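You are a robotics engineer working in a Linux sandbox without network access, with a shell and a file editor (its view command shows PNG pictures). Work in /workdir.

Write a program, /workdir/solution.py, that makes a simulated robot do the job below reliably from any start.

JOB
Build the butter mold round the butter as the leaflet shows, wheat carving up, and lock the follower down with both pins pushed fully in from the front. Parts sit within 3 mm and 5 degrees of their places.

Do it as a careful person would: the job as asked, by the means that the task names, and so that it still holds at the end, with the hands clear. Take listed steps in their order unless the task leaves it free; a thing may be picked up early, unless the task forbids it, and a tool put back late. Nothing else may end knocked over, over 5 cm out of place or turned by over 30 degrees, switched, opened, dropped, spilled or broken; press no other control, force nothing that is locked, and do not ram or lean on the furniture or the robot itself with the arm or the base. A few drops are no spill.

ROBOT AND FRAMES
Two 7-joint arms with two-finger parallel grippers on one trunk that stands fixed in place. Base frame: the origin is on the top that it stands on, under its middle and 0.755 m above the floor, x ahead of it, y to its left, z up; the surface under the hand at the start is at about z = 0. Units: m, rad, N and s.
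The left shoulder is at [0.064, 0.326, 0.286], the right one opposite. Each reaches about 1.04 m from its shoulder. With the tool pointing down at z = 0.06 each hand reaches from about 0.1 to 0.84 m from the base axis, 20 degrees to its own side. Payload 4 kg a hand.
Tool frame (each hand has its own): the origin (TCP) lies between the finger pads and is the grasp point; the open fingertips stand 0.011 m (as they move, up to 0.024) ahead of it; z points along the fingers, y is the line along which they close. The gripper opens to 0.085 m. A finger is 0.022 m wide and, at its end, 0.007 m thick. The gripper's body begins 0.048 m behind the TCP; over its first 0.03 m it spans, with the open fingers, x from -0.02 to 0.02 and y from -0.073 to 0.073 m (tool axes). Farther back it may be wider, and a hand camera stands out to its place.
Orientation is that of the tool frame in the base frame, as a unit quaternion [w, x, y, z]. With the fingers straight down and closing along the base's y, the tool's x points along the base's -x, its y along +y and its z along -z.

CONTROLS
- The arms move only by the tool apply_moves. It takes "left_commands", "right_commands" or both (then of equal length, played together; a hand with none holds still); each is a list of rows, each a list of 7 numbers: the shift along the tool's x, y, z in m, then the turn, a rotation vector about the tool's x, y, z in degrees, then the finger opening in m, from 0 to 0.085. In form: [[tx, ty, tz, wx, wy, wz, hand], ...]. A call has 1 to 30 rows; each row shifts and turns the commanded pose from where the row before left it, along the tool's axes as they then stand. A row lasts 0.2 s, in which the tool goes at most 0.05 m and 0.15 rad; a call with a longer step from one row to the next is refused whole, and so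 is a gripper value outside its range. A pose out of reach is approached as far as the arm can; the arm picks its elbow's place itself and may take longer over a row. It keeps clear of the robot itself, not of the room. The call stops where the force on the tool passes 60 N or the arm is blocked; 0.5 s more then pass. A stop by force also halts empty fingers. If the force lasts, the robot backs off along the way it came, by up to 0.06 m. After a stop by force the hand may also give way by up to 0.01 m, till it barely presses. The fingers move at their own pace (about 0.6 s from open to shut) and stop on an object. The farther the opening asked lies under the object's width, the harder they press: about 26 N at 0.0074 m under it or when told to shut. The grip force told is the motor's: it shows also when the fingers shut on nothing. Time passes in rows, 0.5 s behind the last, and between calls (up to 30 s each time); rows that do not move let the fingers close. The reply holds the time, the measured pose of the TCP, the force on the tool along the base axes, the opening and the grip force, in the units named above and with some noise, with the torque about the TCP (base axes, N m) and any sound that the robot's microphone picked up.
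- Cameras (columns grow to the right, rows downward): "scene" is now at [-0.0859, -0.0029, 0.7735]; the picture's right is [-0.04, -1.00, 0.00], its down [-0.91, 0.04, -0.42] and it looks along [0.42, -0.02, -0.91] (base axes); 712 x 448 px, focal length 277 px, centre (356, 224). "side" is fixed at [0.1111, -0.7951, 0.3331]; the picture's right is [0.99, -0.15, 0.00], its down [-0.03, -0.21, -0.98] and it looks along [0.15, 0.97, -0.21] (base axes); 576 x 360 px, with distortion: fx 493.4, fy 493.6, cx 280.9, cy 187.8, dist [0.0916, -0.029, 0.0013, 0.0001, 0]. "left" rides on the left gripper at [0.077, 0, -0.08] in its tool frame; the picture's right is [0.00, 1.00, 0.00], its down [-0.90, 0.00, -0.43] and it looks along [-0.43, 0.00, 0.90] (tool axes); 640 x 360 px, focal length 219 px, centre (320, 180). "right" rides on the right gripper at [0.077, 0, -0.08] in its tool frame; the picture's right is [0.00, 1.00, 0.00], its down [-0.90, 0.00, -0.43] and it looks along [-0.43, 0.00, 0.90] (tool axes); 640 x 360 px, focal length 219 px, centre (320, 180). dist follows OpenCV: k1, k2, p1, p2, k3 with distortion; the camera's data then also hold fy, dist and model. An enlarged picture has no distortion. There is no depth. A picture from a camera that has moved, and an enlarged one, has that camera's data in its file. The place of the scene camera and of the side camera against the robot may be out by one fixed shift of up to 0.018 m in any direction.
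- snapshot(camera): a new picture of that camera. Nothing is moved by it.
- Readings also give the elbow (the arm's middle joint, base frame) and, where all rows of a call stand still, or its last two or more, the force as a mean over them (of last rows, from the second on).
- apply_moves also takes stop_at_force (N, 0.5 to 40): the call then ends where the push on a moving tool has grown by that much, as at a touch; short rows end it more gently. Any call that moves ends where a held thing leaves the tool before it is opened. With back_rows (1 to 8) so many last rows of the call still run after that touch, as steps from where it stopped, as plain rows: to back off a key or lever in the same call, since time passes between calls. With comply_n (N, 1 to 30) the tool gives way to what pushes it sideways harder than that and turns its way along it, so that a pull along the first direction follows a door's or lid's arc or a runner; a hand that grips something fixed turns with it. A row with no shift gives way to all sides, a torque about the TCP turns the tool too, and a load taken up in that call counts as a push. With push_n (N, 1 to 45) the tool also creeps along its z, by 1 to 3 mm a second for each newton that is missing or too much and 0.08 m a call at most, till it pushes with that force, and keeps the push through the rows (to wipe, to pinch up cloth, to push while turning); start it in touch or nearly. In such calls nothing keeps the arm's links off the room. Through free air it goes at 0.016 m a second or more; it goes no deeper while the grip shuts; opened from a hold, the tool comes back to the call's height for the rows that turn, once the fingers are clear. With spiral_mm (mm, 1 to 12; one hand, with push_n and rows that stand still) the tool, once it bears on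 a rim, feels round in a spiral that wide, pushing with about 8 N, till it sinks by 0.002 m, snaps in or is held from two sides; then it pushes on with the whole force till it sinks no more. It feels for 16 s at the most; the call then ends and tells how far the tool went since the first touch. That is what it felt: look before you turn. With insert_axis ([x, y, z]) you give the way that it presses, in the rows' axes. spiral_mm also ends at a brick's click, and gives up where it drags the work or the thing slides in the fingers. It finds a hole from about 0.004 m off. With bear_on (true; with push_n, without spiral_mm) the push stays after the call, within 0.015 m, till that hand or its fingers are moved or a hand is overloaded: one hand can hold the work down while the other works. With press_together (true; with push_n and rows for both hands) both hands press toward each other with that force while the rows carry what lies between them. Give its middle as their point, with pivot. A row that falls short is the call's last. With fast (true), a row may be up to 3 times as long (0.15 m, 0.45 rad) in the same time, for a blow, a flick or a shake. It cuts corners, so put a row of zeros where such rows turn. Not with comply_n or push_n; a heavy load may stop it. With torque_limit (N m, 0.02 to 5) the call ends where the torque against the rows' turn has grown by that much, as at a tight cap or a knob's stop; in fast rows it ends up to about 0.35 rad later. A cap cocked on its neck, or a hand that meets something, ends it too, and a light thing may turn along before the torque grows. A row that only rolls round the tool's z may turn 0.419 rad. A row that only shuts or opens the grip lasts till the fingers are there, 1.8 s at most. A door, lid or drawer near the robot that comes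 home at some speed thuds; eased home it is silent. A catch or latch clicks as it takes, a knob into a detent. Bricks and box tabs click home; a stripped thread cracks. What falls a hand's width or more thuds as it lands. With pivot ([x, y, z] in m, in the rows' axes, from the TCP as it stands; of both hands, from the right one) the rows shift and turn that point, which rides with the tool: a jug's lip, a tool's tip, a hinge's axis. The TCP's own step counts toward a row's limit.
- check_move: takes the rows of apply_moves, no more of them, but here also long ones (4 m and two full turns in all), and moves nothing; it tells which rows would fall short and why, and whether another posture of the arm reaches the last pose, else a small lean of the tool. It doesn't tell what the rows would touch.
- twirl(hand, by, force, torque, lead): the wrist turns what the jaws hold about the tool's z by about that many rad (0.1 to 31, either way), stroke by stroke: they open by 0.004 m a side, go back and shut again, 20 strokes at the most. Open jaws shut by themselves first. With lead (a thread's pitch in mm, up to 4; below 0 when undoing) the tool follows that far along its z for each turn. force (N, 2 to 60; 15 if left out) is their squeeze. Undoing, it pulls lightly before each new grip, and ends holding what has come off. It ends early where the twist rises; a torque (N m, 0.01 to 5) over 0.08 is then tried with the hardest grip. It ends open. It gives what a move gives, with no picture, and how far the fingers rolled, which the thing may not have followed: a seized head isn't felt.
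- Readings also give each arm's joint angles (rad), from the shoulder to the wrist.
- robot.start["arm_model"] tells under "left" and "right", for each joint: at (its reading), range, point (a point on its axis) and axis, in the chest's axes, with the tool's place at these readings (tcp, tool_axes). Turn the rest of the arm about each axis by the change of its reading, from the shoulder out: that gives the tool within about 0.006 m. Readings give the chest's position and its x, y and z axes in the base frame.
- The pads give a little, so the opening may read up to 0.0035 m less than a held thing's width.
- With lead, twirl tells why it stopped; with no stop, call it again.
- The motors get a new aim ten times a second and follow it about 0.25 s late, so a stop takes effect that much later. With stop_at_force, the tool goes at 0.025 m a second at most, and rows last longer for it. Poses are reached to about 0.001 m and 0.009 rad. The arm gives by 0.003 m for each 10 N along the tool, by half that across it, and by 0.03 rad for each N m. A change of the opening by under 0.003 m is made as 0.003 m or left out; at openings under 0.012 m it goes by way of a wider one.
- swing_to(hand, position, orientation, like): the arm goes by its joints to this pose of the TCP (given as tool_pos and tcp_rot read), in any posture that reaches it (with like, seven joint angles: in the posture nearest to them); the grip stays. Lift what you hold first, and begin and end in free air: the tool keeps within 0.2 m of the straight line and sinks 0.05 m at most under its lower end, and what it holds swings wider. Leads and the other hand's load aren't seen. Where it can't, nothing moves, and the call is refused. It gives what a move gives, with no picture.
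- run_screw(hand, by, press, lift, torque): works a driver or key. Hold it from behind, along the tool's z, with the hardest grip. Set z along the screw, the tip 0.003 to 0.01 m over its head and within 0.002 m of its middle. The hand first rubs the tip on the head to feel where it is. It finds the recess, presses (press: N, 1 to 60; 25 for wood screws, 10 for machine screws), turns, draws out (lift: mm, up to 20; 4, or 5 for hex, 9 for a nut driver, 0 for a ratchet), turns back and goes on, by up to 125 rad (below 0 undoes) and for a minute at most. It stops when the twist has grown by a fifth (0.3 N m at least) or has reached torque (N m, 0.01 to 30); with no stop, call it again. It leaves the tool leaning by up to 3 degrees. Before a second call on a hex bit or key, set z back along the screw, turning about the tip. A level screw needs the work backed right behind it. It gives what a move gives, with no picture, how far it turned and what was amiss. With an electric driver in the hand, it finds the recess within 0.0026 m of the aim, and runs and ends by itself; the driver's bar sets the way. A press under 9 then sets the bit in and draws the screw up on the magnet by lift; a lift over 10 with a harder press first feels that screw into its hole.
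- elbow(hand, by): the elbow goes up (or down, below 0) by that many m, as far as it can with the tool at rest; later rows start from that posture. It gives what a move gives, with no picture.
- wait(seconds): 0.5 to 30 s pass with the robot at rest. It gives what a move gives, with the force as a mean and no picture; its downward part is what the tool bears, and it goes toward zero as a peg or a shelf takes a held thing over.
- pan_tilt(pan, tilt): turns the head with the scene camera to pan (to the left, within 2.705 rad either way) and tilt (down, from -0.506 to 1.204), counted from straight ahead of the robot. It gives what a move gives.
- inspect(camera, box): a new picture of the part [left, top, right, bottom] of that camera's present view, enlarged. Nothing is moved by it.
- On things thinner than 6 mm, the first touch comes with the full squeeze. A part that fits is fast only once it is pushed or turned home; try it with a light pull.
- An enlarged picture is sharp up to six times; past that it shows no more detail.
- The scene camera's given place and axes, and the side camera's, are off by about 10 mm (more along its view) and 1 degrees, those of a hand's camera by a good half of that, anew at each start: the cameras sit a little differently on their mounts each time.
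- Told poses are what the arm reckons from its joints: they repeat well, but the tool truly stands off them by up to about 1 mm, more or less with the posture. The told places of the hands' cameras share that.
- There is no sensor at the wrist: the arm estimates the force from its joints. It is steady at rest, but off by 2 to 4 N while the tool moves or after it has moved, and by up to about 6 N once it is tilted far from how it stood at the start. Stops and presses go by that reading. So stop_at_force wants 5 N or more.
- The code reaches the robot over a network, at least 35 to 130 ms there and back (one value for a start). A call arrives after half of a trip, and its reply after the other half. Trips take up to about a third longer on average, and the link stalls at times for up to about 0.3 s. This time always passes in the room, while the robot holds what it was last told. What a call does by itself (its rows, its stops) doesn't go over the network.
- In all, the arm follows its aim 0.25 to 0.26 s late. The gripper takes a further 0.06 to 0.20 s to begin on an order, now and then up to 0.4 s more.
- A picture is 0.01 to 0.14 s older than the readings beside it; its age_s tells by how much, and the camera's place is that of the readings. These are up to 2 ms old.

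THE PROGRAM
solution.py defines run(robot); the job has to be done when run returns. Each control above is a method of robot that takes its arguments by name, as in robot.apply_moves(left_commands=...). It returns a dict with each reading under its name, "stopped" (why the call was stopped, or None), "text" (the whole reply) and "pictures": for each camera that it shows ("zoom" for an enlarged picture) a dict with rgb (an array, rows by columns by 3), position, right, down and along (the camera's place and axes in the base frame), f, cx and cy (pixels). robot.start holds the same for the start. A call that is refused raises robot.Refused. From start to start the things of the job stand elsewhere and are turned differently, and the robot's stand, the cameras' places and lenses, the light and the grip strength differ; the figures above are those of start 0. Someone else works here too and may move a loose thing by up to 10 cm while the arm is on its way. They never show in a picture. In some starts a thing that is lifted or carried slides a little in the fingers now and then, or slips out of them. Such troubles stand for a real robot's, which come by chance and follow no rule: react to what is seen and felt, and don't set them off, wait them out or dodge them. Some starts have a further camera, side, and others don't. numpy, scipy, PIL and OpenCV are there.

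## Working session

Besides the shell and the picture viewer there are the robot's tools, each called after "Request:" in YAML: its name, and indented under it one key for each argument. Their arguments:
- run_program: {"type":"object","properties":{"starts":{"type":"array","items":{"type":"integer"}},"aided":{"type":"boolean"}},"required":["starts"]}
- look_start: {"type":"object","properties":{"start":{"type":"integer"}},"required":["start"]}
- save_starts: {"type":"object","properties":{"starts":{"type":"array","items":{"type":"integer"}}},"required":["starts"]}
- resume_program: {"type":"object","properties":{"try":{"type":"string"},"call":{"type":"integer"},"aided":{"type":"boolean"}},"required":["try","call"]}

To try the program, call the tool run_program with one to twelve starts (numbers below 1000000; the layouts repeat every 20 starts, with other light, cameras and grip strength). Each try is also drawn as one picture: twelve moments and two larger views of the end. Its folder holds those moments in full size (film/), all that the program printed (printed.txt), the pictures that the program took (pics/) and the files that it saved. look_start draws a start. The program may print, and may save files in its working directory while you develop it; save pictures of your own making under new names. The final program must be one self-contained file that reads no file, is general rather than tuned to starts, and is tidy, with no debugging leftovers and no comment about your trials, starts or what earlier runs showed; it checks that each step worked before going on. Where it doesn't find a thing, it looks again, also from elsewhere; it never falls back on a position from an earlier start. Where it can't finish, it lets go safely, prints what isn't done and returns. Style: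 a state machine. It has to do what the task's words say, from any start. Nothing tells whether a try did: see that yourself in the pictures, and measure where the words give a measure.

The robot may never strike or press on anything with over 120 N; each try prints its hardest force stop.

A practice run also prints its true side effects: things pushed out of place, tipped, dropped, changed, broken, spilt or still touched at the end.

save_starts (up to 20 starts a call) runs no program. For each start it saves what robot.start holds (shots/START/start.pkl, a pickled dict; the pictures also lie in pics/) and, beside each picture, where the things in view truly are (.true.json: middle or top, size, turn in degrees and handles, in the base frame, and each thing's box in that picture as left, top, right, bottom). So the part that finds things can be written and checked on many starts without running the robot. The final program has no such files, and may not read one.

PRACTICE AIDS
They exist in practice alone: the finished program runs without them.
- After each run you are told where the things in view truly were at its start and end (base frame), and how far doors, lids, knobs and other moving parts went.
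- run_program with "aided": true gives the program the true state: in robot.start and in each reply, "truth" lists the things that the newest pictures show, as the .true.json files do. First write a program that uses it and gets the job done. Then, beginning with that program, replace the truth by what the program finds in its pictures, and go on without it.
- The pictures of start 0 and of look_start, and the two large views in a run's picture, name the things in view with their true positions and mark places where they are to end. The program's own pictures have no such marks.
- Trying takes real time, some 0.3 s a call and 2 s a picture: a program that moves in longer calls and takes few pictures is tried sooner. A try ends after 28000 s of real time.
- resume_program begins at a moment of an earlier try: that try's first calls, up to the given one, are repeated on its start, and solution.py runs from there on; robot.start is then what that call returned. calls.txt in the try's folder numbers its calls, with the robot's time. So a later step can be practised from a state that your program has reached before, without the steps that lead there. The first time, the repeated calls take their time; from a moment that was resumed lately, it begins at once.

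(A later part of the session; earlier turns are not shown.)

```bash
cd /workdir; ls; ls runs | tail -5; wc -l src/*; cut -c1-220 runs/013_start4/log.txt | tail -150
```

```text
__pycache__
base2.py
build.sh
lib0.py
m1.py
m2.py
m3.py
m4.py
meas.py
mont.py
pics
proto.py
proto2.py
runs
shots
solution.py
src
start0
summ.py
t0.py
t1.py
t2.py
t3.py
t4.py
t5.py
v
vis0.py
010_start4
011_start2
012_start10
012_start12
013_start4
  213 src/a_geom.py
  197 src/b_vision.py
   70 src/c_kit.py
  215 src/d_robot.py
  563 src/e_job.py
   81 src/z_dev.py
 1339 total
    [32] measure_slab slab 0.94  [264.1  28.2  38. ] [ 0.  -0.1  0. ] err [-0.8 -1.8  0. ] (true yaw -90.0 tilt 0)
    [33] check butter 0.97 [0.98, 0.96] [263.   27.2  51. ] [90.3  0.8 -0.2] err [-1.  -2.6  1. ] (true yaw -90.0 tilt 0)
find_part #148 t=303.4 real=275 the back wall   
plan_grasp #152 t=314.2 real=281    
approach #153 t=314.2 real=282  ('left', 0, 0, 0, 0)  
    [34] approach side wall 0.92  [ 329.7 -186.5   14.5] [90.  -0.  -0.9] err [-0.8 -1.5  2.5] (true yaw -90.0 tilt 0)
    search side wall 0.02 [(0.61, 331, -195, 11), (0.55, 320, -183, 16)]
take #157 t=324.2 real=288   ('[ 329.8 -186.4   14. ] [90.1 -0.3 -0.9]', 'err [-0.7 -1.5  2. ] (true yaw -90.0 tilt 0)') 
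    move left True off [ 0.2 -0.2 -0.6] 0.3 [0.4, 0.0, 2.1] 
    [35] take side wall 0.99  [ 329.9 -186.7   14.4] [89.9  0.1 -0.9] err [-0.6 -1.6  2.4] (true yaw -90.0 tilt 0)
carry #160 t=328.1 real=291    (0.012, 23.8)
insert #164 t=334.3 real=296    (0.012, 23.8)
    [36] measure_slab slab 0.97  [264.   28.6  38. ] [ 0.  -0.1  0. ] err [-0.9 -1.4 -0. ] (true yaw -90.0 tilt 0)
    [37] measure_hold side wall 0.91 [0.93, 0.91] [296.4  28.3 134.2] [90.4 -0.1 -0.2] err [-0.7 -1.8  1.2] (true yaw -90.0 tilt 0)
    [38] measure_slab slab 0.94  [264.   28.3  38.1] [-0.1 -0.1  0. ] err [-1.  -1.7  0.1] (true yaw -90.0 tilt 0)
    [39] measure_hold side wall 0.94 [0.99, 0.93] [297.9  28.6 105.8] [89.8 -0.2 -0. ] err [-1.1 -1.5  0.8] (true yaw -90.0 tilt 0)
    #170 apply_moves stopped: stopped in row 18 (left hand): the force on the tool changed by as much as was asked; the comma
    move left False off [-0.2  1.1  6.4] 0.3 [-0.4, 0.7, 1.3] 
    [40] measure_slab slab 0.96  [264.1  28.2  38. ] [-0.  -0.1  0. ] err [-0.9 -1.8 -0. ] (true yaw -90.0 tilt 0)
    [41] measure_hold side wall 0.91 [0.99, 0.89] [298.9  25.7 106.9] [90.   1.8 -0.1] err [-1.2 -2.2  0.9] (true yaw -90.0 tilt 2)
    #174 apply_moves stopped: stopped in row 18 (left hand): the force on the tool changed by as much as was asked; the comma
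    move left False off [ 0.1 -0.1  3.9] 0.2 [0.3, 0.7, 0.4] 
let_go #174 t=353.8 real=321    
check #177 t=357.3 real=323    
    [42] measure_slab slab 0.93  [264.1  28.1  38. ] [-0. -0.  0.] err [-0.9 -1.9  0. ] (true yaw -90.0 tilt 0)
    [43] check side wall 0.95 [0.96, 0.95] [298.5  28.6  30.8] [90.  -0.1  0. ] err [-0.5 -2.4  0.8] (true yaw -90.0 tilt 0)
find_part #179 t=357.3 real=325 the front wall   
plan_grasp #183 t=368.6 real=331    
approach #184 t=368.6 real=332  ('right', 0, 0, 0, 1)  
    [44] approach side wall 0.92  [ 394.  -186.3   15.9] [90.1  0.   1.5] err [-0.1 -1.3  3.9] (true yaw -90.0 tilt 0)
    search side wall 0.02 [(0.92, 394, -186, 16)]
take #188 t=378.1 real=338   ('[ 393.7 -186.3   13.5] [90.1  0.3  1.1]', 'err [-0.6 -1.2  1.5] (true yaw -90.0 tilt 0)') 
    move right True off [-0.3  0.2 -0.1] 0.4 [0.8, 0.6, 1.6] 
    [45] take side wall 1.00  [ 393.8 -186.2   13.5] [90.2  0.2  1.2] err [-0.5 -1.1  1.5] (true yaw -90.0 tilt 0)
carry #191 t=382.4 real=341    (0.012, 23.6)
insert #195 t=388.7 real=346    (0.012, 23.1)
    [46] measure_slab slab 0.83  [265.   28.7  38. ] [-0.  -0.   0.1] err [-0.  -1.3  0. ] (true yaw -90.0 tilt 0)
    [47] measure_hold side wall 0.93 [0.88, 0.94] [230.   27.9 134.8] [-90.1   0.1   0.1] err [-0.  -1.1  0.8] (true yaw -90.0 tilt 0)
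    [48] measure_slab slab 0.95  [265.1  29.1  38.4] [ 0.1 -0.   0.1] err [ 0.1 -0.9  0.4] (true yaw -90.0 tilt 0)
    [49] measure_hold side wall 0.91 [0.85, 0.92] [231.7  28.6 105.3] [-90.    0.    0.2] err [-0.4 -1.4  0.3] (true yaw -90.0 tilt 0)
    #201 apply_moves stopped: stopped in row 18 (right hand): the force on the tool changed by as much as was asked; the comm
    move right False off [-0.1  0.2  3.3] 0.2 [0.0, 0.6, -0.6] 
let_go #201 t=399.8 real=361    
check #204 t=403.2 real=363    
    [50] measure_slab slab 0.95  [265.1  28.7  38.5] [ 0.  -0.   0.1] err [ 0.1 -1.3  0.5] (true yaw -90.0 tilt 0)
    [51] check side wall 0.91 [0.78, 0.77] [231.   28.2  30.5] [-90.    0.1  -0.3] err [ 0.2 -1.8  0.5] (true yaw -90.0 tilt 0)
find_part #206 t=403.2 real=366 the follower   
plan_grasp #210 t=414.2 real=372    
approach #211 t=414.2 real=372  ('left', 0, 0, 90, 0)  
    [52] approach follower 0.87  [299.1 184.5  10.5] [0.3 1.5 1.8] err [-0.2 -1.4 -1.6] (true yaw 0.0 tilt 0)
    search follower 0.02 [(0.85, 299, 184, 11)]
find_part #215 t=423.1 real=378 the follower   
    search follower 0.22 [(0.78, 234, 239, 10), (0.64, 212, 240, 12), (0.63, 221, 240, 11), (0.54, 283, -342, 12)]
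plan_grasp #218 t=431.2 real=386    
approach #219 t=431.2 real=388  ('right', 0, 0, 90, 0)  
    [53] approach follower 0.70  [233.4 239.1  12.3] [177.5   0.1   0. ] err [ 0.3 -0.9  0.3] (true yaw -3.0 tilt 0)
    search follower 0.02 [(0.71, 233, 238, 10)]
take #223 t=443.6 real=394   ('[233.5 238.9  12. ] [177.6   0.4   0.9]', 'err [ 0.3 -0.7  0. ] (true yaw -3.0 tilt 0)') 
    move right True off [-0.1  0.2  0.4] 0.3 [0.4, -0.1, 0.2] 
    [54] take follower 0.65  [233.5 238.8  11.9] [177.5   0.1   1. ] err [ 0.5 -0.7 -0.1] (true yaw -3.0 tilt 0)
carry #226 t=447.7 real=397    (0.0237, 23.8)
insert #230 t=454.8 real=402    (0.0237, 23.9)
    [55] measure_slab slab 0.79  [266.3  28.8  38.2] [-0.3 -0.   0.1] err [ 1.3 -1.2  0.2] (true yaw -90.0 tilt 0)
    [56] measure_hold follower 0.75 [0.84, 0.68] [266.1  28.1 136.5] [90.2 -0.5 -1.2] err [-0.4 -1.1  0.5] (true yaw -90.0 tilt 1)
    [57] measure_slab slab 0.76  [266.9  28.9  37.7] [ 0.  -0.   0.1] err [ 1.9 -1.1 -0.3] (true yaw -90.0 tilt 0)
    [58] measure_hold follower 0.74 [0.9, 0.61] [266.2  28.9 106.1] [89.7 -0.4  0.3] err [ 0.3 -1.3  0.1] (true yaw -90.0 tilt 0)
    move right True off [ 0.2 -0.2  0. ] 0.3 [-0.2, 0.2, 0.4] 
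let_go #236 t=463.0 real=414    
check #239 t=466.3 real=415    
    [59] measure_slab slab 0.73  [267.   28.8  37.9] [ 0.1 -0.   0.1] err [ 2.  -1.2 -0.1] (true yaw -90.0 tilt 0)
    [60] check follower 0.59 [0.59, 0.5] [267.5  28.   75.2] [90.6  1.1 -1.6] err [ 0.7 -1.5  3.2] (true yaw -90.0 tilt 0)
find_part #241 t=466.3 real=418 the follower   
plan_grasp #245 t=475.2 real=422    
approach #246 t=475.2 real=423  ('left', 0, 0, 90, 0)  
    [61] approach follower 0.57  [265.2  28.1  73.1] [89.2  1.1 -1.7] err [-1.6 -1.4  1.1] (true yaw -90.0 tilt 0)
    search follower 0.02 []
take #250 t=482.6 real=428   ('[261.3  28.5  71.8] [90.  -0.2  0.1]', 'err [-4.7 -1.6 -0.2] (true yaw -90.0 tilt 0)') 
    move left True off [-0.6 -0.4 -0. ] 0.2 [1.1, -0.8, 0.5] 
    [62] take follower 0.73  [261.6  28.   71.6] [90.5 -0.3  0.1] err [-4.3 -2.1 -0.4] (true yaw -90.0 tilt 0)
carry #253 t=487.4 real=431    (0.0237, 24.2)
insert #257 t=492.4 real=435    (0.0237, 24.2)
    [63] measure_slab slab 0.90  [266.1  28.5  38. ] [-0.  -0.   0.1] err [ 1.1 -1.5 -0. ] (true yaw -90.0 tilt 0)
    [64] measure_hold follower 0.58 [0.6, 0.56] [267.6  29.3 128. ] [89.3 -2.1  3.3] err [-2.8 -0.7 -8. ] (true yaw -90.0 tilt 1)
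    [65] measure_slab slab 0.94  [265.2  28.4  37.9] [-0.2 -0.   0.1] err [ 0.2 -1.6 -0.1] (true yaw -90.0 tilt 0)
    [66] measure_hold follower 0.60 [0.6, 0.58] [267.   27.9 109.6] [89.4 -1.7 -1.1] err [-2.5 -1.9 -4.5] (true yaw -89.0 tilt 4)
    move left True off [-0.8 -0.1  0.1] 0.2 [1.3, 0.3, 1.2] 
let_go #263 t=500.7 real=447    
check #266 t=503.9 real=448    
    [67] measure_slab slab 0.83  [265.4  28.4  37.9] [-0.2 -0.   0. ] err [ 0.4 -1.6 -0.1] (true yaw -90.0 tilt 0)
    [68] check follower 0.73 [0.78, 0.7] [265.8  28.1  71.7] [89.6  0.  -1.4] err [ 0.2 -1.9 -0.3] (true yaw -90.0 tilt 0)
find_part #268 t=503.9 real=451 the left pin   
    search pin 0.22 [(0.86, 240, -219, 25), (0.79, 239, -143, 25), (0.75, 255, -142, 27), (0.71, 226, -218, 27)]
plan_grasp #272 t=512.7 real=464    
approach #273 t=512.7 real=468  ('left', -50, 0, 180, 0)  
    [69] approach pin 0.74  [ 236.  -219.1   19.7] [ 0.  -0.3  0. ] err [  0.   -4.1 -10.3] (true yaw -90.0 tilt 90)
    search pin 0.02 [(0.86, 232, -219, 21), (0.7, 242, -219, 20)]
find_part #277 t=530.2 real=475 the left pin   
    search pin 0.22 [(0.87, 240, -219, 25), (0.75, 226, -218, 26), (0.68, 251, -218, 25)]
plan_grasp #280 t=537.7 real=488    
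approach #281 t=537.7 real=492  ('left', -50, 0, 180, 0)  
    [70] approach pin 0.73  [ 233.4 -142.9   23.3] [ 0.3 -0.9  0.1] err [-2.6 -2.9 -6.7] (true yaw -90.0 tilt 90)
    search pin 0.02 [(0.72, 233, -143, 23), (0.57, 242, -142, 24), (0.57, 254, -142, 25)]
find_part #285 t=554.2 real=498 the left pin   
    search pin 0.22 [(0.78, 255, -142, 27), (0.75, 239, -143, 25)]
plan_grasp #288 t=561.5 real=511    
approach #289 t=561.5 real=515  ('left', -50, 0, 180, 0)  
    [71] approach pin 0.71  [ 235.8 -218.9   19.6] [ 0.3 -1.2 -0. ] err [ -0.2  -3.9 -10.4] (true yaw -90.0 tilt 90)
    search pin 0.02 [(0.86, 232, -219, 20), (0.71, 251, -219, 19), (0.65, 242, -219, 21)]
find_part #293 t=578.9 real=522 the left pin   
    move left False off [ 2.1  0.2 -0.1] 0.2 [-0.5, 1.6, 0.0] [-1.129, 0.251, -0.349, 1.653, -0.276, 1.684, -0.696]
    search pin 0.22 [(0.85, 239, -219, 25), (0.75, 255, -218, 26), (0.66, 222, -218, 26)]
plan_grasp #296 t=586.3 real=534    
approach #297 t=586.3 real=538  ('left', -50, 0, 180, 0)  
    [72] approach pin 0.63  [ 251.7 -143.2   22.6] [ 0.4 -1.6  0. ] err [15.7 -3.2 -7.4] (true yaw -90.0 tilt 90)
    search pin 0.02 [(0.7, 232, -143, 22), (0.62, 251, -143, 21)]
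find_part #299 t=599.2 real=542 the left pin   
    [73] still_there pin 0.56  [ 230.6 -143.3   22.2] [ 0.6 -1.1 -0. ] err [-5.4 -3.3 -7.8] (true yaw -90.0 tilt 90)
plan_grasp #302 t=606.2 real=547    
approach #303 t=606.2 real=547  ('left', -50, 0, 180, 0)  
    [74] approach pin 0.78  [ 232.6 -143.7   20.4] [ 0.2 -0.4  0.1] err [-3.4 -3.7 -9.6] (true yaw -90.0 tilt 90)
    search pin 0.02 [(0.78, 233, -143, 21), (0.56, 243, -141, 25)]
find_part #307 t=614.6 real=553 the left pin   
    search pin 0.22 [(0.78, 255, -142, 27), (0.7, 243, -143, 26)]
plan_grasp #310 t=621.5 real=566    
approach #311 t=621.5 real=570  ('left', -50, 0, 180, 0)  
    [75] approach pin 0.79  [ 235.9 -219.2   18. ] [ 0.  -0.6  0.1] err [ -0.1  -4.2 -12. ] (true yaw -90.0 tilt 90)
    search pin 0.02 [(0.86, 232, -219, 20), (0.62, 251, -218, 21)]
find_part #315 t=638.3 real=576 the left pin   
    search pin 0.22 [(0.89, 240, -218, 25), (0.68, 224, -218, 26), (0.6, 254, -216, 27)]
plan_grasp #318 t=645.7 real=589    
approach #319 t=645.7 real=592  ('left', -50, 0, 180, 0)  
    [76] approach pin 0.61  [ 253.1 -142.9   24. ] [-0.1  0.7  0.1] err [17.1 -2.9 -6. ] (true yaw -90.0 tilt 90)
    search pin 0.02 [(0.75, 232, -143, 22), (0.58, 249, -143, 24)]
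find_part #321 t=658.6 real=596 the left pin   
    [77] still_there pin 0.58  [ 230.7 -143.5   21.7] [ 0.7 -1.1 -0. ] err [-5.3 -3.5 -8.3] (true yaw -90.0 tilt 90)
plan_grasp #324 t=665.6 real=600    
approach #325 t=665.6 real=601  ('left', -50, 0, 180, 0)  
    [78] approach pin 0.73  [ 233.  -143.4   21.1] [ 0.  -0.4  0.1] err [-3.  -3.4 -8.9] (true yaw -90.0 tilt 90)
    search pin 0.02 [(0.72, 233, -143, 22), (0.61, 246, -143, 24)]
find_part #329 t=674.3 real=607 the left pin   
scene [ 2.9 16.3 10.5 -0.5  0.  -0.5] [-3.3  9.5]
left [  4.    1.  -10.5   0.6  -0.1   0. ] [ 1.9 11.4]
right [ 0.4  2.9 -8.9  0.1  0.3  0.2] [ 1.4 11.3]
the wheat block [-0.5 -0.1  0.3  0.1  0.   0.6]
the right end wall [-0.3  0.2 -0.2  0.  -0.1  0.3]
the left end wall [-0.3  0.  -0.1 -0.  -0.1  0. ]
the butter [-1.   1.1  1.  -0.1  0.8  0.3]
the back wall [ 0.5 -0.4  0.7  0.1 -0.1 -0. ]
the front wall [ 0.5 -0.1  0.  -0.4  0.  -0. ]
the follower [-0.3 -0.4 -0.2 -1.4  0.1 -0.2]
```

```bash
cd /workdir; cat build.sh; cat src/a_geom.py src/b_vision.py
```

```text
#!/bin/bash
cd /workdir; cat src/a_geom.py src/b_vision.py src/c_kit.py src/d_robot.py src/e_job.py > solution.py
[ "$1" = dev ] && cat src/z_dev.py >> solution.py
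python3 -m py_compile solution.py && wc -l solution.py
import itertools
from dataclasses import dataclass

import cv2
import numpy as np
from scipy.optimize import least_squares
from scipy.spatial.transform import Rotation

MM = 0.001


# ---------------------------------------------------------------- poses (4 x 4 matrices)

def unit(v):
    v = np.asarray(v, float)
    return v / np.maximum(np.linalg.norm(v, axis=-1, keepdims=True), 1e-12)


def frame(position=(0, 0, 0), rotation=np.eye(3)):
    pose = np.eye(4)
    pose[:3, :3], pose[:3, 3] = rotation, position
    return pose


def shift(x=0.0, y=0.0, z=0.0):
    return frame((x, y, z))


def turn(axis, degrees):
    return frame(rotation=Rotation.from_euler(axis, degrees, degrees=True).as_matrix())


def twist(v):
    """The pose for a shift v[:3] and a rotation vector v[3:]."""
    return frame(v[:3], Rotation.from_rotvec(v[3:]).as_matrix())


def untwist(pose):
    return np.r_[pose[:3, 3], Rotation.from_matrix(pose[:3, :3]).as_rotvec()]


def inv(pose):
    return frame(-pose[:3, :3].T @ pose[:3, 3], pose[:3, :3].T)


def apply(pose, points):
    return np.asarray(points) @ pose[:3, :3].T + pose[:3, 3]


def at_height(pose, z):
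    return shift(z=z - pose[2, 3]) @ pose


def apart(a, b):
    """Distance (m) and angle (degrees) between two poses."""
    step = untwist(inv(a) @ b)
    return np.linalg.norm(step[:3]), np.degrees(np.linalg.norm(step[3:]))


def spread(x, y, z, about_x, about_y, about_z):
    """An uncertainty of a pose, given in mm and degrees."""
    return np.r_[np.array([x, y, z]) * MM, np.radians([about_x, about_y, about_z])]


DOWN = turn('y', 180)
HALF_TURN = turn('z', 180)


# ---------------------------------------------------------------- shapes (given in mm)

def box_grid(boxes):
    """Boxes (x0, x1, y0, y1, z0, z1) in mm as an array of ranges in m."""
    return np.sort(np.array(boxes, float).reshape(-1, 3, 2), axis=-1) * MM


def mirrored(box, axis):
    other = list(box)
    other[2 * axis:2 * axis + 2] = -box[2 * axis + 1], -box[2 * axis]
    return [box, tuple(other)]


def carve(solid, cuts=()):
    """Cut boxes out of a box. Gives what is left as boxes, and its outer edges."""
    boxes = box_grid([solid, *cuts])
    grid = [np.unique(boxes[:, axis]) for axis in range(3)]
    middles = np.stack(np.meshgrid(*[(g[1:] + g[:-1]) / 2 for g in grid], indexing='ij'), -1)
    within = [((middles > box[:, 0]) & (middles < box[:, 1])).all(-1) for box in boxes]
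    full = within[0] & (np.sum(within, axis=0) == 1)
    cells = [[grid[axis][i:i + 2] for axis, i in enumerate(cell)] for cell in np.argwhere(full)]
    edges = []
    for a in range(3):
        b, c = (a + 1) % 3, (a + 2) % 3
        filled = np.pad(full, 1).transpose(a, b, c)[1:-1].astype(int)
        around = filled[:, 1:, 1:] + filled[:, :-1, 1:] + filled[:, 1:, :-1] + filled[:, :-1, :-1]
        for j, k in itertools.product(range(len(grid[b])), range(len(grid[c]))):
            for ends in np.flatnonzero(np.diff(np.r_[0, around[:, j, k] == 1, 0])).reshape(-1, 2):
                edge = np.zeros((2, 3))
                edge[:, a], edge[:, b], edge[:, c] = grid[a][ends], grid[b][j], grid[c][k]
                edges.append(edge)
    return np.array(cells), np.array(edges)


def ring(middle, axis, radius, sides=16):
    """A circle as straight edges."""
    u = unit(np.cross(axis, [0.3, 0.5, 0.8]))
    v = np.cross(unit(axis), u)
    angles = np.linspace(0, 2 * np.pi, sides + 1)[:, None]
    corners = middle + radius / np.cos(np.pi / sides) * (np.cos(angles) * u + np.sin(angles) * v)
    return np.stack([corners[:-1], corners[1:]], 1)


def cloud(boxes, step=0.006):
    """Points on the edges and faces of boxes."""
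    points = []
    for box in boxes:
        lines = [np.linspace(low, high, 2 + int((high - low) / step)) for low, high in box]
        grid = np.stack(np.meshgrid(*lines, indexing='ij'), -1).reshape(-1, 3)
        points.append(grid[(np.isclose(grid, box[:, 0]) | np.isclose(grid, box[:, 1])).any(1)])
    return np.vstack(points)


def hidden(points, eye, boxes):
    """Which points have one of the boxes between them and the eye."""
    rays = eye - points
    length = np.linalg.norm(rays, axis=1, keepdims=True)
    rays = np.where(np.abs(rays) < 1e-9, 1e-9, rays) / length
    crossings = (boxes[None] - points[:, None, :, None]) / rays[:, None, :, None]
    enters, leaves = crossings.min(-1).max(-1), crossings.max(-1).min(-1)
    return ((leaves > np.maximum(enters, 0.6 * MM) + 1e-5) & (enters < length)).any(1)


def clearance(points, solids):
    """The least distance from points to solids, each a pose and boxes; below 0 if inside."""
    least = np.inf
    for pose, boxes in solids:
        local = apply(inv(pose), points)
        near = ((local > boxes[..., 0].min(0) - 0.02) & (local < boxes[..., 1].max(0) + 0.02)).all(1)
        out = np.abs(local[near, None] - boxes.mean(-1)) - np.diff(boxes)[..., 0] / 2
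        distance = np.linalg.norm(np.maximum(out, 0), axis=-1) + np.minimum(out.max(-1), 0)
        least = min(least, distance.min(initial=0.02))
    return least


class Shape:
    """A thing as boxes within it, boxes around it (its bulk), and its straight and curved edges."""

    def __init__(self, boxes, edges=(), curved=lambda eye: [], bulk=None):
        self.boxes, self.edges, self.curved = boxes, np.reshape(edges, (-1, 2, 3)), curved
        self.bulk = boxes if bulk is None else box_grid(bulk)
        self.corners = cloud(self.bulk, 1.0)
        inner = boxes.mean(-1, keepdims=True) + 0.7 * (boxes - boxes.mean(-1, keepdims=True))
        self.core = cloud(inner, 0.008)

    def outline(self, eye, step=2.5 * MM):
        """Points on the edges in sight from the eye, and the edges' directions there."""
        edges = np.vstack([self.edges, np.reshape(self.curved(eye), (-1, 2, 3))])
        runs = edges[:, 1] - edges[:, 0]
        counts = np.maximum(1, (np.linalg.norm(runs, axis=1) / step).astype(int))
        which = np.repeat(np.arange(len(edges)), counts)
        shares = np.concatenate([np.arange(1, n + 1) / (n + 1) for n in counts])
        points = edges[which, 0] + shares[:, None] * runs[which]
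        seen = ~hidden(points, eye, self.boxes)
        return points[seen], unit(runs[which])[seen]


def flanks(eye, a, b, radius_a, radius_b):
    """The two lines that bound a cylinder or cone from a to b, seen from the eye."""
    side = unit(np.cross(b - a, a - eye))
    return [(a + s * radius_a * side, b + s * radius_b * side) for s in (1, -1)]


def slab_shape():
    grooves = mirrored((27.4, 40.8, -90.9, 90.9, -8, 0), 0) + mirrored((-54.9, 54.9, 50.5, 63.8, -8, 0), 1)
    boxes, edges = carve((-66, 66, -105, 105, -26, 0), grooves)
    return Shape(boxes, edges[(edges[..., 2] == 0).all(1)])


def butter_shape():
    radius = 4 * MM
    (core,), edges = carve((-43.5, 43.5, -21, 21, 4, 18))

    def curved(eye):
        lines = [(a, line) for a, b in edges for line in flanks(eye, a, b, radius, radius)]
        return [line for a, line in lines if ((line[0] - a) * (a - core.mean(-1)) > -1e-12).all()]

    return Shape(box_grid([(-46, 46, -23.5, 23.5, 1.5, 20.5)]), curved=curved, bulk=[(-47.5, 47.5, -25, 25, 0, 22)])


def follower_shape():
    plate, edges = carve((-50.5, 50.5, -27.5, 27.5, 0, 10))
    knob = np.array([0, 0, 42]) * MM
    return Shape(np.vstack([plate, box_grid([(-7, 7, -7, 7, 10, 49)])]), edges,
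                 lambda eye: ring(knob, knob - eye, 12 * MM),
                 bulk=[(-50.5, 50.5, -27.5, 27.5, 0, 10), (-12, 12, -12, 12, 10, 54)])


def pin_shape():
    end, neck, taper, tip = np.outer([-54, -34, 49, 54], [MM, 0, 0])

    def curved(eye):
        return (flanks(eye, end, neck, 8 * MM, 8 * MM) + flanks(eye, neck, taper, 3 * MM, 3 * MM)
                + flanks(eye, taper, tip, 3 * MM, 1 * MM))

    return Shape(box_grid([(-54, -34, -5.6, 5.6, -5.6, 5.6), (-34, 52, -2, 2, -2, 2)]),
                 [*ring(end, tip, 8 * MM), *ring(neck, tip, 8 * MM)], curved,
                 bulk=[(-54, -34, -8, 8, -8, 8), (-34, 54, -3, 3, -3, 3)])


SLAB_SHAPE = slab_shape()
BLOCK_SHAPE = Shape(*carve((-50, 50, -27, 27, 0, 12)))
SHORT_SHAPE = Shape(*carve((-54, 54, -6, 6, 0, 68), mirrored((27.4, 40.6, -6, 6, 34, 68), 0)))
LONG_SHAPE = Shape(*carve((-90, 90, -6, 6, 0, 68), mirrored((50.5, 63.9, -6, 6, 0, 34.5), 0)))
BUTTER_SHAPE, FOLLOWER_SHAPE, PIN_SHAPE = butter_shape(), follower_shape(), pin_shape()


# ---------------------------------------------------------------- pictures

# Brightness and two colour differences; the latter weigh more, as shadows and gloss barely change them.
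OPPONENT = np.array([[0.4, 0.4, 0.4], [2, -2, 0], [0, 2, -2]], np.float32).T


def tint_of(colours):
    """A colour without its brightness: log of red over green, and of green over blue."""
    return -np.diff(np.log(colours + 0.02), axis=-1)


class View:
    """A picture with its camera's pose; `mount` corrects the told pose, in the camera's axes."""

    def __init__(self, picture, mount=np.eye(4), covers=(), grey=(0.0, 0.0)):
        axes = np.stack([picture['right'], picture['down'], picture['along']], 1)
        self.pose = frame(picture['position'], Rotation.from_matrix(axes).as_matrix()) @ mount
        self.f, self.centre = picture['f'], np.array([picture['cx'], picture['cy']]) - 0.5
        self.image = cv2.GaussianBlur(picture['rgb'].astype(np.float32) / 255, (0, 0), 0.7)
        self.covers, self.grey = list(covers), grey

    @property
    def eye(self):
        return self.pose[:3, 3]

    def pixels(self, local):
        return self.centre + self.f * local[..., :2] / np.maximum(local[..., 2:], 1e-4)

    def project(self, points):
        return self.pixels((points - self.eye) @ self.pose[:3, :3])

    def sample(self, pixels, image=None):
        flat = np.clip(pixels, -9999, 9999).astype(np.float32).reshape(len(pixels), -1, 2)
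        values = cv2.remap(self.image if image is None else image, flat[..., 0], flat[..., 1],
                           cv2.INTER_LINEAR, borderMode=cv2.BORDER_REPLICATE)
        return values.reshape(*pixels.shape[:-1], -1)

    def in_frame(self, pixels):
        return ((pixels > 3) & (pixels < np.array(self.image.shape[1::-1]) - 4)).all(-1)

    def shows(self, points, solids=()):
        """Which points lie in the picture with nothing known in front of them."""
        shown = self.in_frame(self.project(points))
        for pose, boxes in [*self.covers, *solids]:
            if shown.any():
                shown[shown] = ~hidden(apply(inv(pose), points[shown]), apply(inv(pose), self.eye), boxes)
        return shown

    def outline(self, shape, pose, solids=()):
        """The shape's edge points that should show: their places, directions and normals in the picture."""
        points, ways = shape.outline(apply(inv(pose), self.eye))
        shown = self.shows(apply(pose, points), solids)
        points, ways = points[shown], ways[shown]
        along = unit(self.project(apply(pose, points + 1e-4 * ways)) - self.project(apply(pose, points)))
        return points, ways, along[:, ::-1] * [1, -1]

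    def pixels_per_m(self, pose):
        return self.f / np.linalg.norm(pose[:3, 3] - self.eye)

    def likeness(self, colours, tint):
        """How well colours match a tint (0 to 1), allowing for the camera's cast and for paler or deeper shades."""
        if tint is None:
            return np.ones(colours.shape[:-1])
        seen = tint_of(colours) - self.grey
        depth = np.clip(seen @ tint / np.dot(tint, tint), 0.6, 1.5)
        return np.exp(-0.5 * (((seen - depth[..., None] * tint) / 0.08) ** 2).sum(-1))

    def nearest_edges(self, pixels, normals, reach):
        """Look for an edge along each normal: how far off it lies, and how clear it is (0 to 1)."""
        offsets = np.arange(-np.ceil(reach) - 2, np.ceil(reach) + 3)
        across = offsets[:, None, None] * normals[:, None, None]
        along = np.arange(-2, 3)[:, None] * (normals[:, ::-1] * [1, -1])[:, None, None]
        profile = self.sample(pixels[:, None, None] + across + along).mean(2)
        slope = np.linalg.norm((profile[:, 2:] - profile[:, :-2]) @ OPPONENT, axis=-1) / 2
        contrast = (slope / (0.1 + profile[:, 1:-1].mean(-1)))[:, 1:-1]
        before, peak, after = slope[:, :-2], slope[:, 1:-1], slope[:, 2:]
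        places = offsets[2:-2] + 0.5 * (before - after) / np.minimum(before - 2 * peak + after, -1e-9)
        merit = ((peak > before) & (peak >= after) & (contrast > 0.012)) * np.sqrt(contrast)
        merit *= np.exp(-0.5 * np.minimum((places / (0.6 * reach)) ** 2, 50))
        best = np.arange(len(pixels)), merit.argmax(1)
        return np.clip(places[best], -reach - 1, reach + 1), (merit[best] > 0) * np.minimum(contrast[best] / 0.05, 1)


def fit(shape, pose, views, doubt, reach, solids=(), mount_doubt=np.zeros(6)):
    """Move a shape onto the edges in the pictures, from up to `reach` (m) away.

    `doubt` and `mount_doubt` say how far the shape, and the views' common camera on its mount,
    may be off. Gives the shape's pose and corrects the views.
    """
    scale = np.r_[doubt, mount_doubt]
    free = np.flatnonzero(scale)
    cameras, state = [view.pose for view in views], np.zeros(12)

    def placed(values):
        return pose @ twist(values[:6] * scale[:6]), twist(values[6:] * scale[6:])

    for width in np.geomspace(reach, 0.8 * MM, 6):
        current, matches = placed(state)[0], []
        for view, camera in zip(views, cameras):
            points, _, normals = view.outline(shape, current, solids)
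            if len(points) > 4:
                span = np.clip(width * view.pixels_per_m(current), 2.5, 40)
                pixels = view.project(apply(current, points))
                offsets, clear = view.nearest_edges(pixels, normals, span)
                matches.append((view, inv(camera), points, normals, pixels + offsets[:, None] * normals, clear, span))
        if not matches:
            break
        clear = np.concatenate([match[5] for match in matches])
        spans = np.concatenate([np.full(len(match[2]), match[6]) for match in matches])

        def misses(values):
            thing, mount = placed(values)
            return np.concatenate([
                ((found - view.pixels(apply(inv(mount) @ camera @ thing, points))) * normals).sum(1)
                for view, camera, points, normals, found, _, _ in matches])

        miss = misses(state)
        slopes = np.stack([(miss - misses(state + 1e-3 * np.eye(12)[k])) / 1e-3 for k in free], 1)
        for softness in (0.6, 0.4, 0.25, 0.2, 0.2):
            weights = clear / (1 + (miss / (softness * spans)) ** 2) ** 2 / (0.5 * spans) ** 2
            step = np.linalg.solve(slopes.T @ (slopes * weights[:, None]) + np.eye(len(free)),
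                                   slopes.T @ (weights * miss) - state[free])
            state[free] += step
            miss = miss - slopes @ step
        for view, camera in zip(views, cameras):
            view.pose = camera @ placed(state)[1]
    return placed(state)[0]


def support(shape, pose, views, solids=()):
    """How well the pictures bear out the shape's edges (0 to 1), in each of its three directions."""
    totals, counts = np.zeros(3), np.zeros(3)
    for view in views:
        points, ways, normals = view.outline(shape, pose, solids)
        if len(points):
            span = max(1.2, 0.8 * MM * view.pixels_per_m(pose))
            offsets, clear = view.nearest_edges(view.project(apply(pose, points)), normals, span)
            totals += np.bincount(np.abs(ways).argmax(1), clear * np.exp(-0.5 * (offsets / span) ** 2), 3)
            counts += np.bincount(np.abs(ways).argmax(1), minlength=3)
    if counts.sum() < 20:
        return 0.0
    return np.exp(np.average(np.log((totals + 0.5) / (counts + 0.5)), weights=np.sqrt(counts)))


def spot(view, plan, height, tint, middle, extent, count):
    """The likeliest places, around a middle, of a level outline of that height and tint.

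    The outline is a row of rectangles (x of the middle, length, width), in mm.
    """
    cell, plan = 1.5 * MM, np.array(plan) * MM
    radius = np.hypot(np.abs(plan[:, 0]) + plan[:, 1] / 2, plan[:, 2] / 2).max()
    xs, ys = (np.arange(-half - radius, half + radius, cell) for half in extent)
    grid = np.stack(np.meshgrid(middle[0] + xs, middle[1] + ys, [height], indexing='ij'), -1)[:, :, 0]
    pixels = view.project(grid)
    blur = max(0.3, 0.4 * cell * view.pixels_per_m(shift(*middle[:2], height)))
    level = view.sample(pixels, cv2.GaussianBlur(view.image, (0, 0), blur))
    shown = view.in_frame(pixels).astype(np.float32)
    tinted = (view.likeness(level, tint) * shown).astype(np.float32)
    slopes = np.stack(np.gradient(level @ OPPONENT, axis=(0, 1))) * (shown / (0.1 + level.mean(-1)))[..., None]
    tensor = np.einsum('ixyc,jxyc->ijxy', slopes, slopes)
    reach = int(radius / cell) + 2
    cells = np.stack(np.mgrid[-reach:reach + 1, -reach:reach + 1], -1)[:, :, None] * cell

    def mean_over(image, masks):
        means = [cv2.filter2D(image, -1, (mask / mask.sum()).astype(np.float32), borderType=cv2.BORDER_CONSTANT)
                 for mask in np.moveaxis(masks, -1, 0)]
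        return np.mean(means, axis=0)

    yaws, scores = np.arange(0, 360 if plan[:, 0].any() else 180, 3), []
    for yaw in yaws:
        axes = turn('z', yaw)[:2, :2].astype(np.float32)
        beyond = np.abs(cells @ axes - plan[:, :2] * [1, 0]) - plan[:, 1:] / 2
        steep = np.sqrt(np.abs(np.einsum('ia,ja,ijxy->axy', axes, axes, tensor)))
        score = mean_over(tinted, (beyond < 0).all(-1))
        for a in (0, 1):
            lines = cv2.dilate(np.clip((steep[a] - steep[1 - a]) / 0.08, 0, 1), np.ones((3, 3)))
            score *= 0.15 + mean_over(lines, (np.abs(beyond[..., a]) < 0.75 * cell) & (beyond[..., 1 - a] < 0))
        scores.append(score)
    best, turns, places = np.max(scores, 0), yaws[np.argmax(scores, 0)], []
    least = 0.3 * best.max()
    while len(places) < count and best.max() > least:
        i, j = np.unravel_index(best.argmax(), best.shape)
        places.append(shift(*grid[i, j, :2]) @ turn('z', turns[i, j]))
        best[max(0, i - 6):i + 7, max(0, j - 6):j + 7] = 0
    return places


def belief(shape, tint, pose, views, solids=()):
    """How sure it is (0 to 1) that a thing of that shape and tint is at that pose."""
    points, likeness = apply(pose, shape.core), []
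    for view in views:
        shown = view.shows(points, solids)
        if shown.any():
            likeness += list(view.likeness(view.sample(view.project(points[shown])), tint))
    return support(shape, pose, views, solids) * min(1.0, np.sum(likeness) / max(len(likeness), 10) / 0.7)
```

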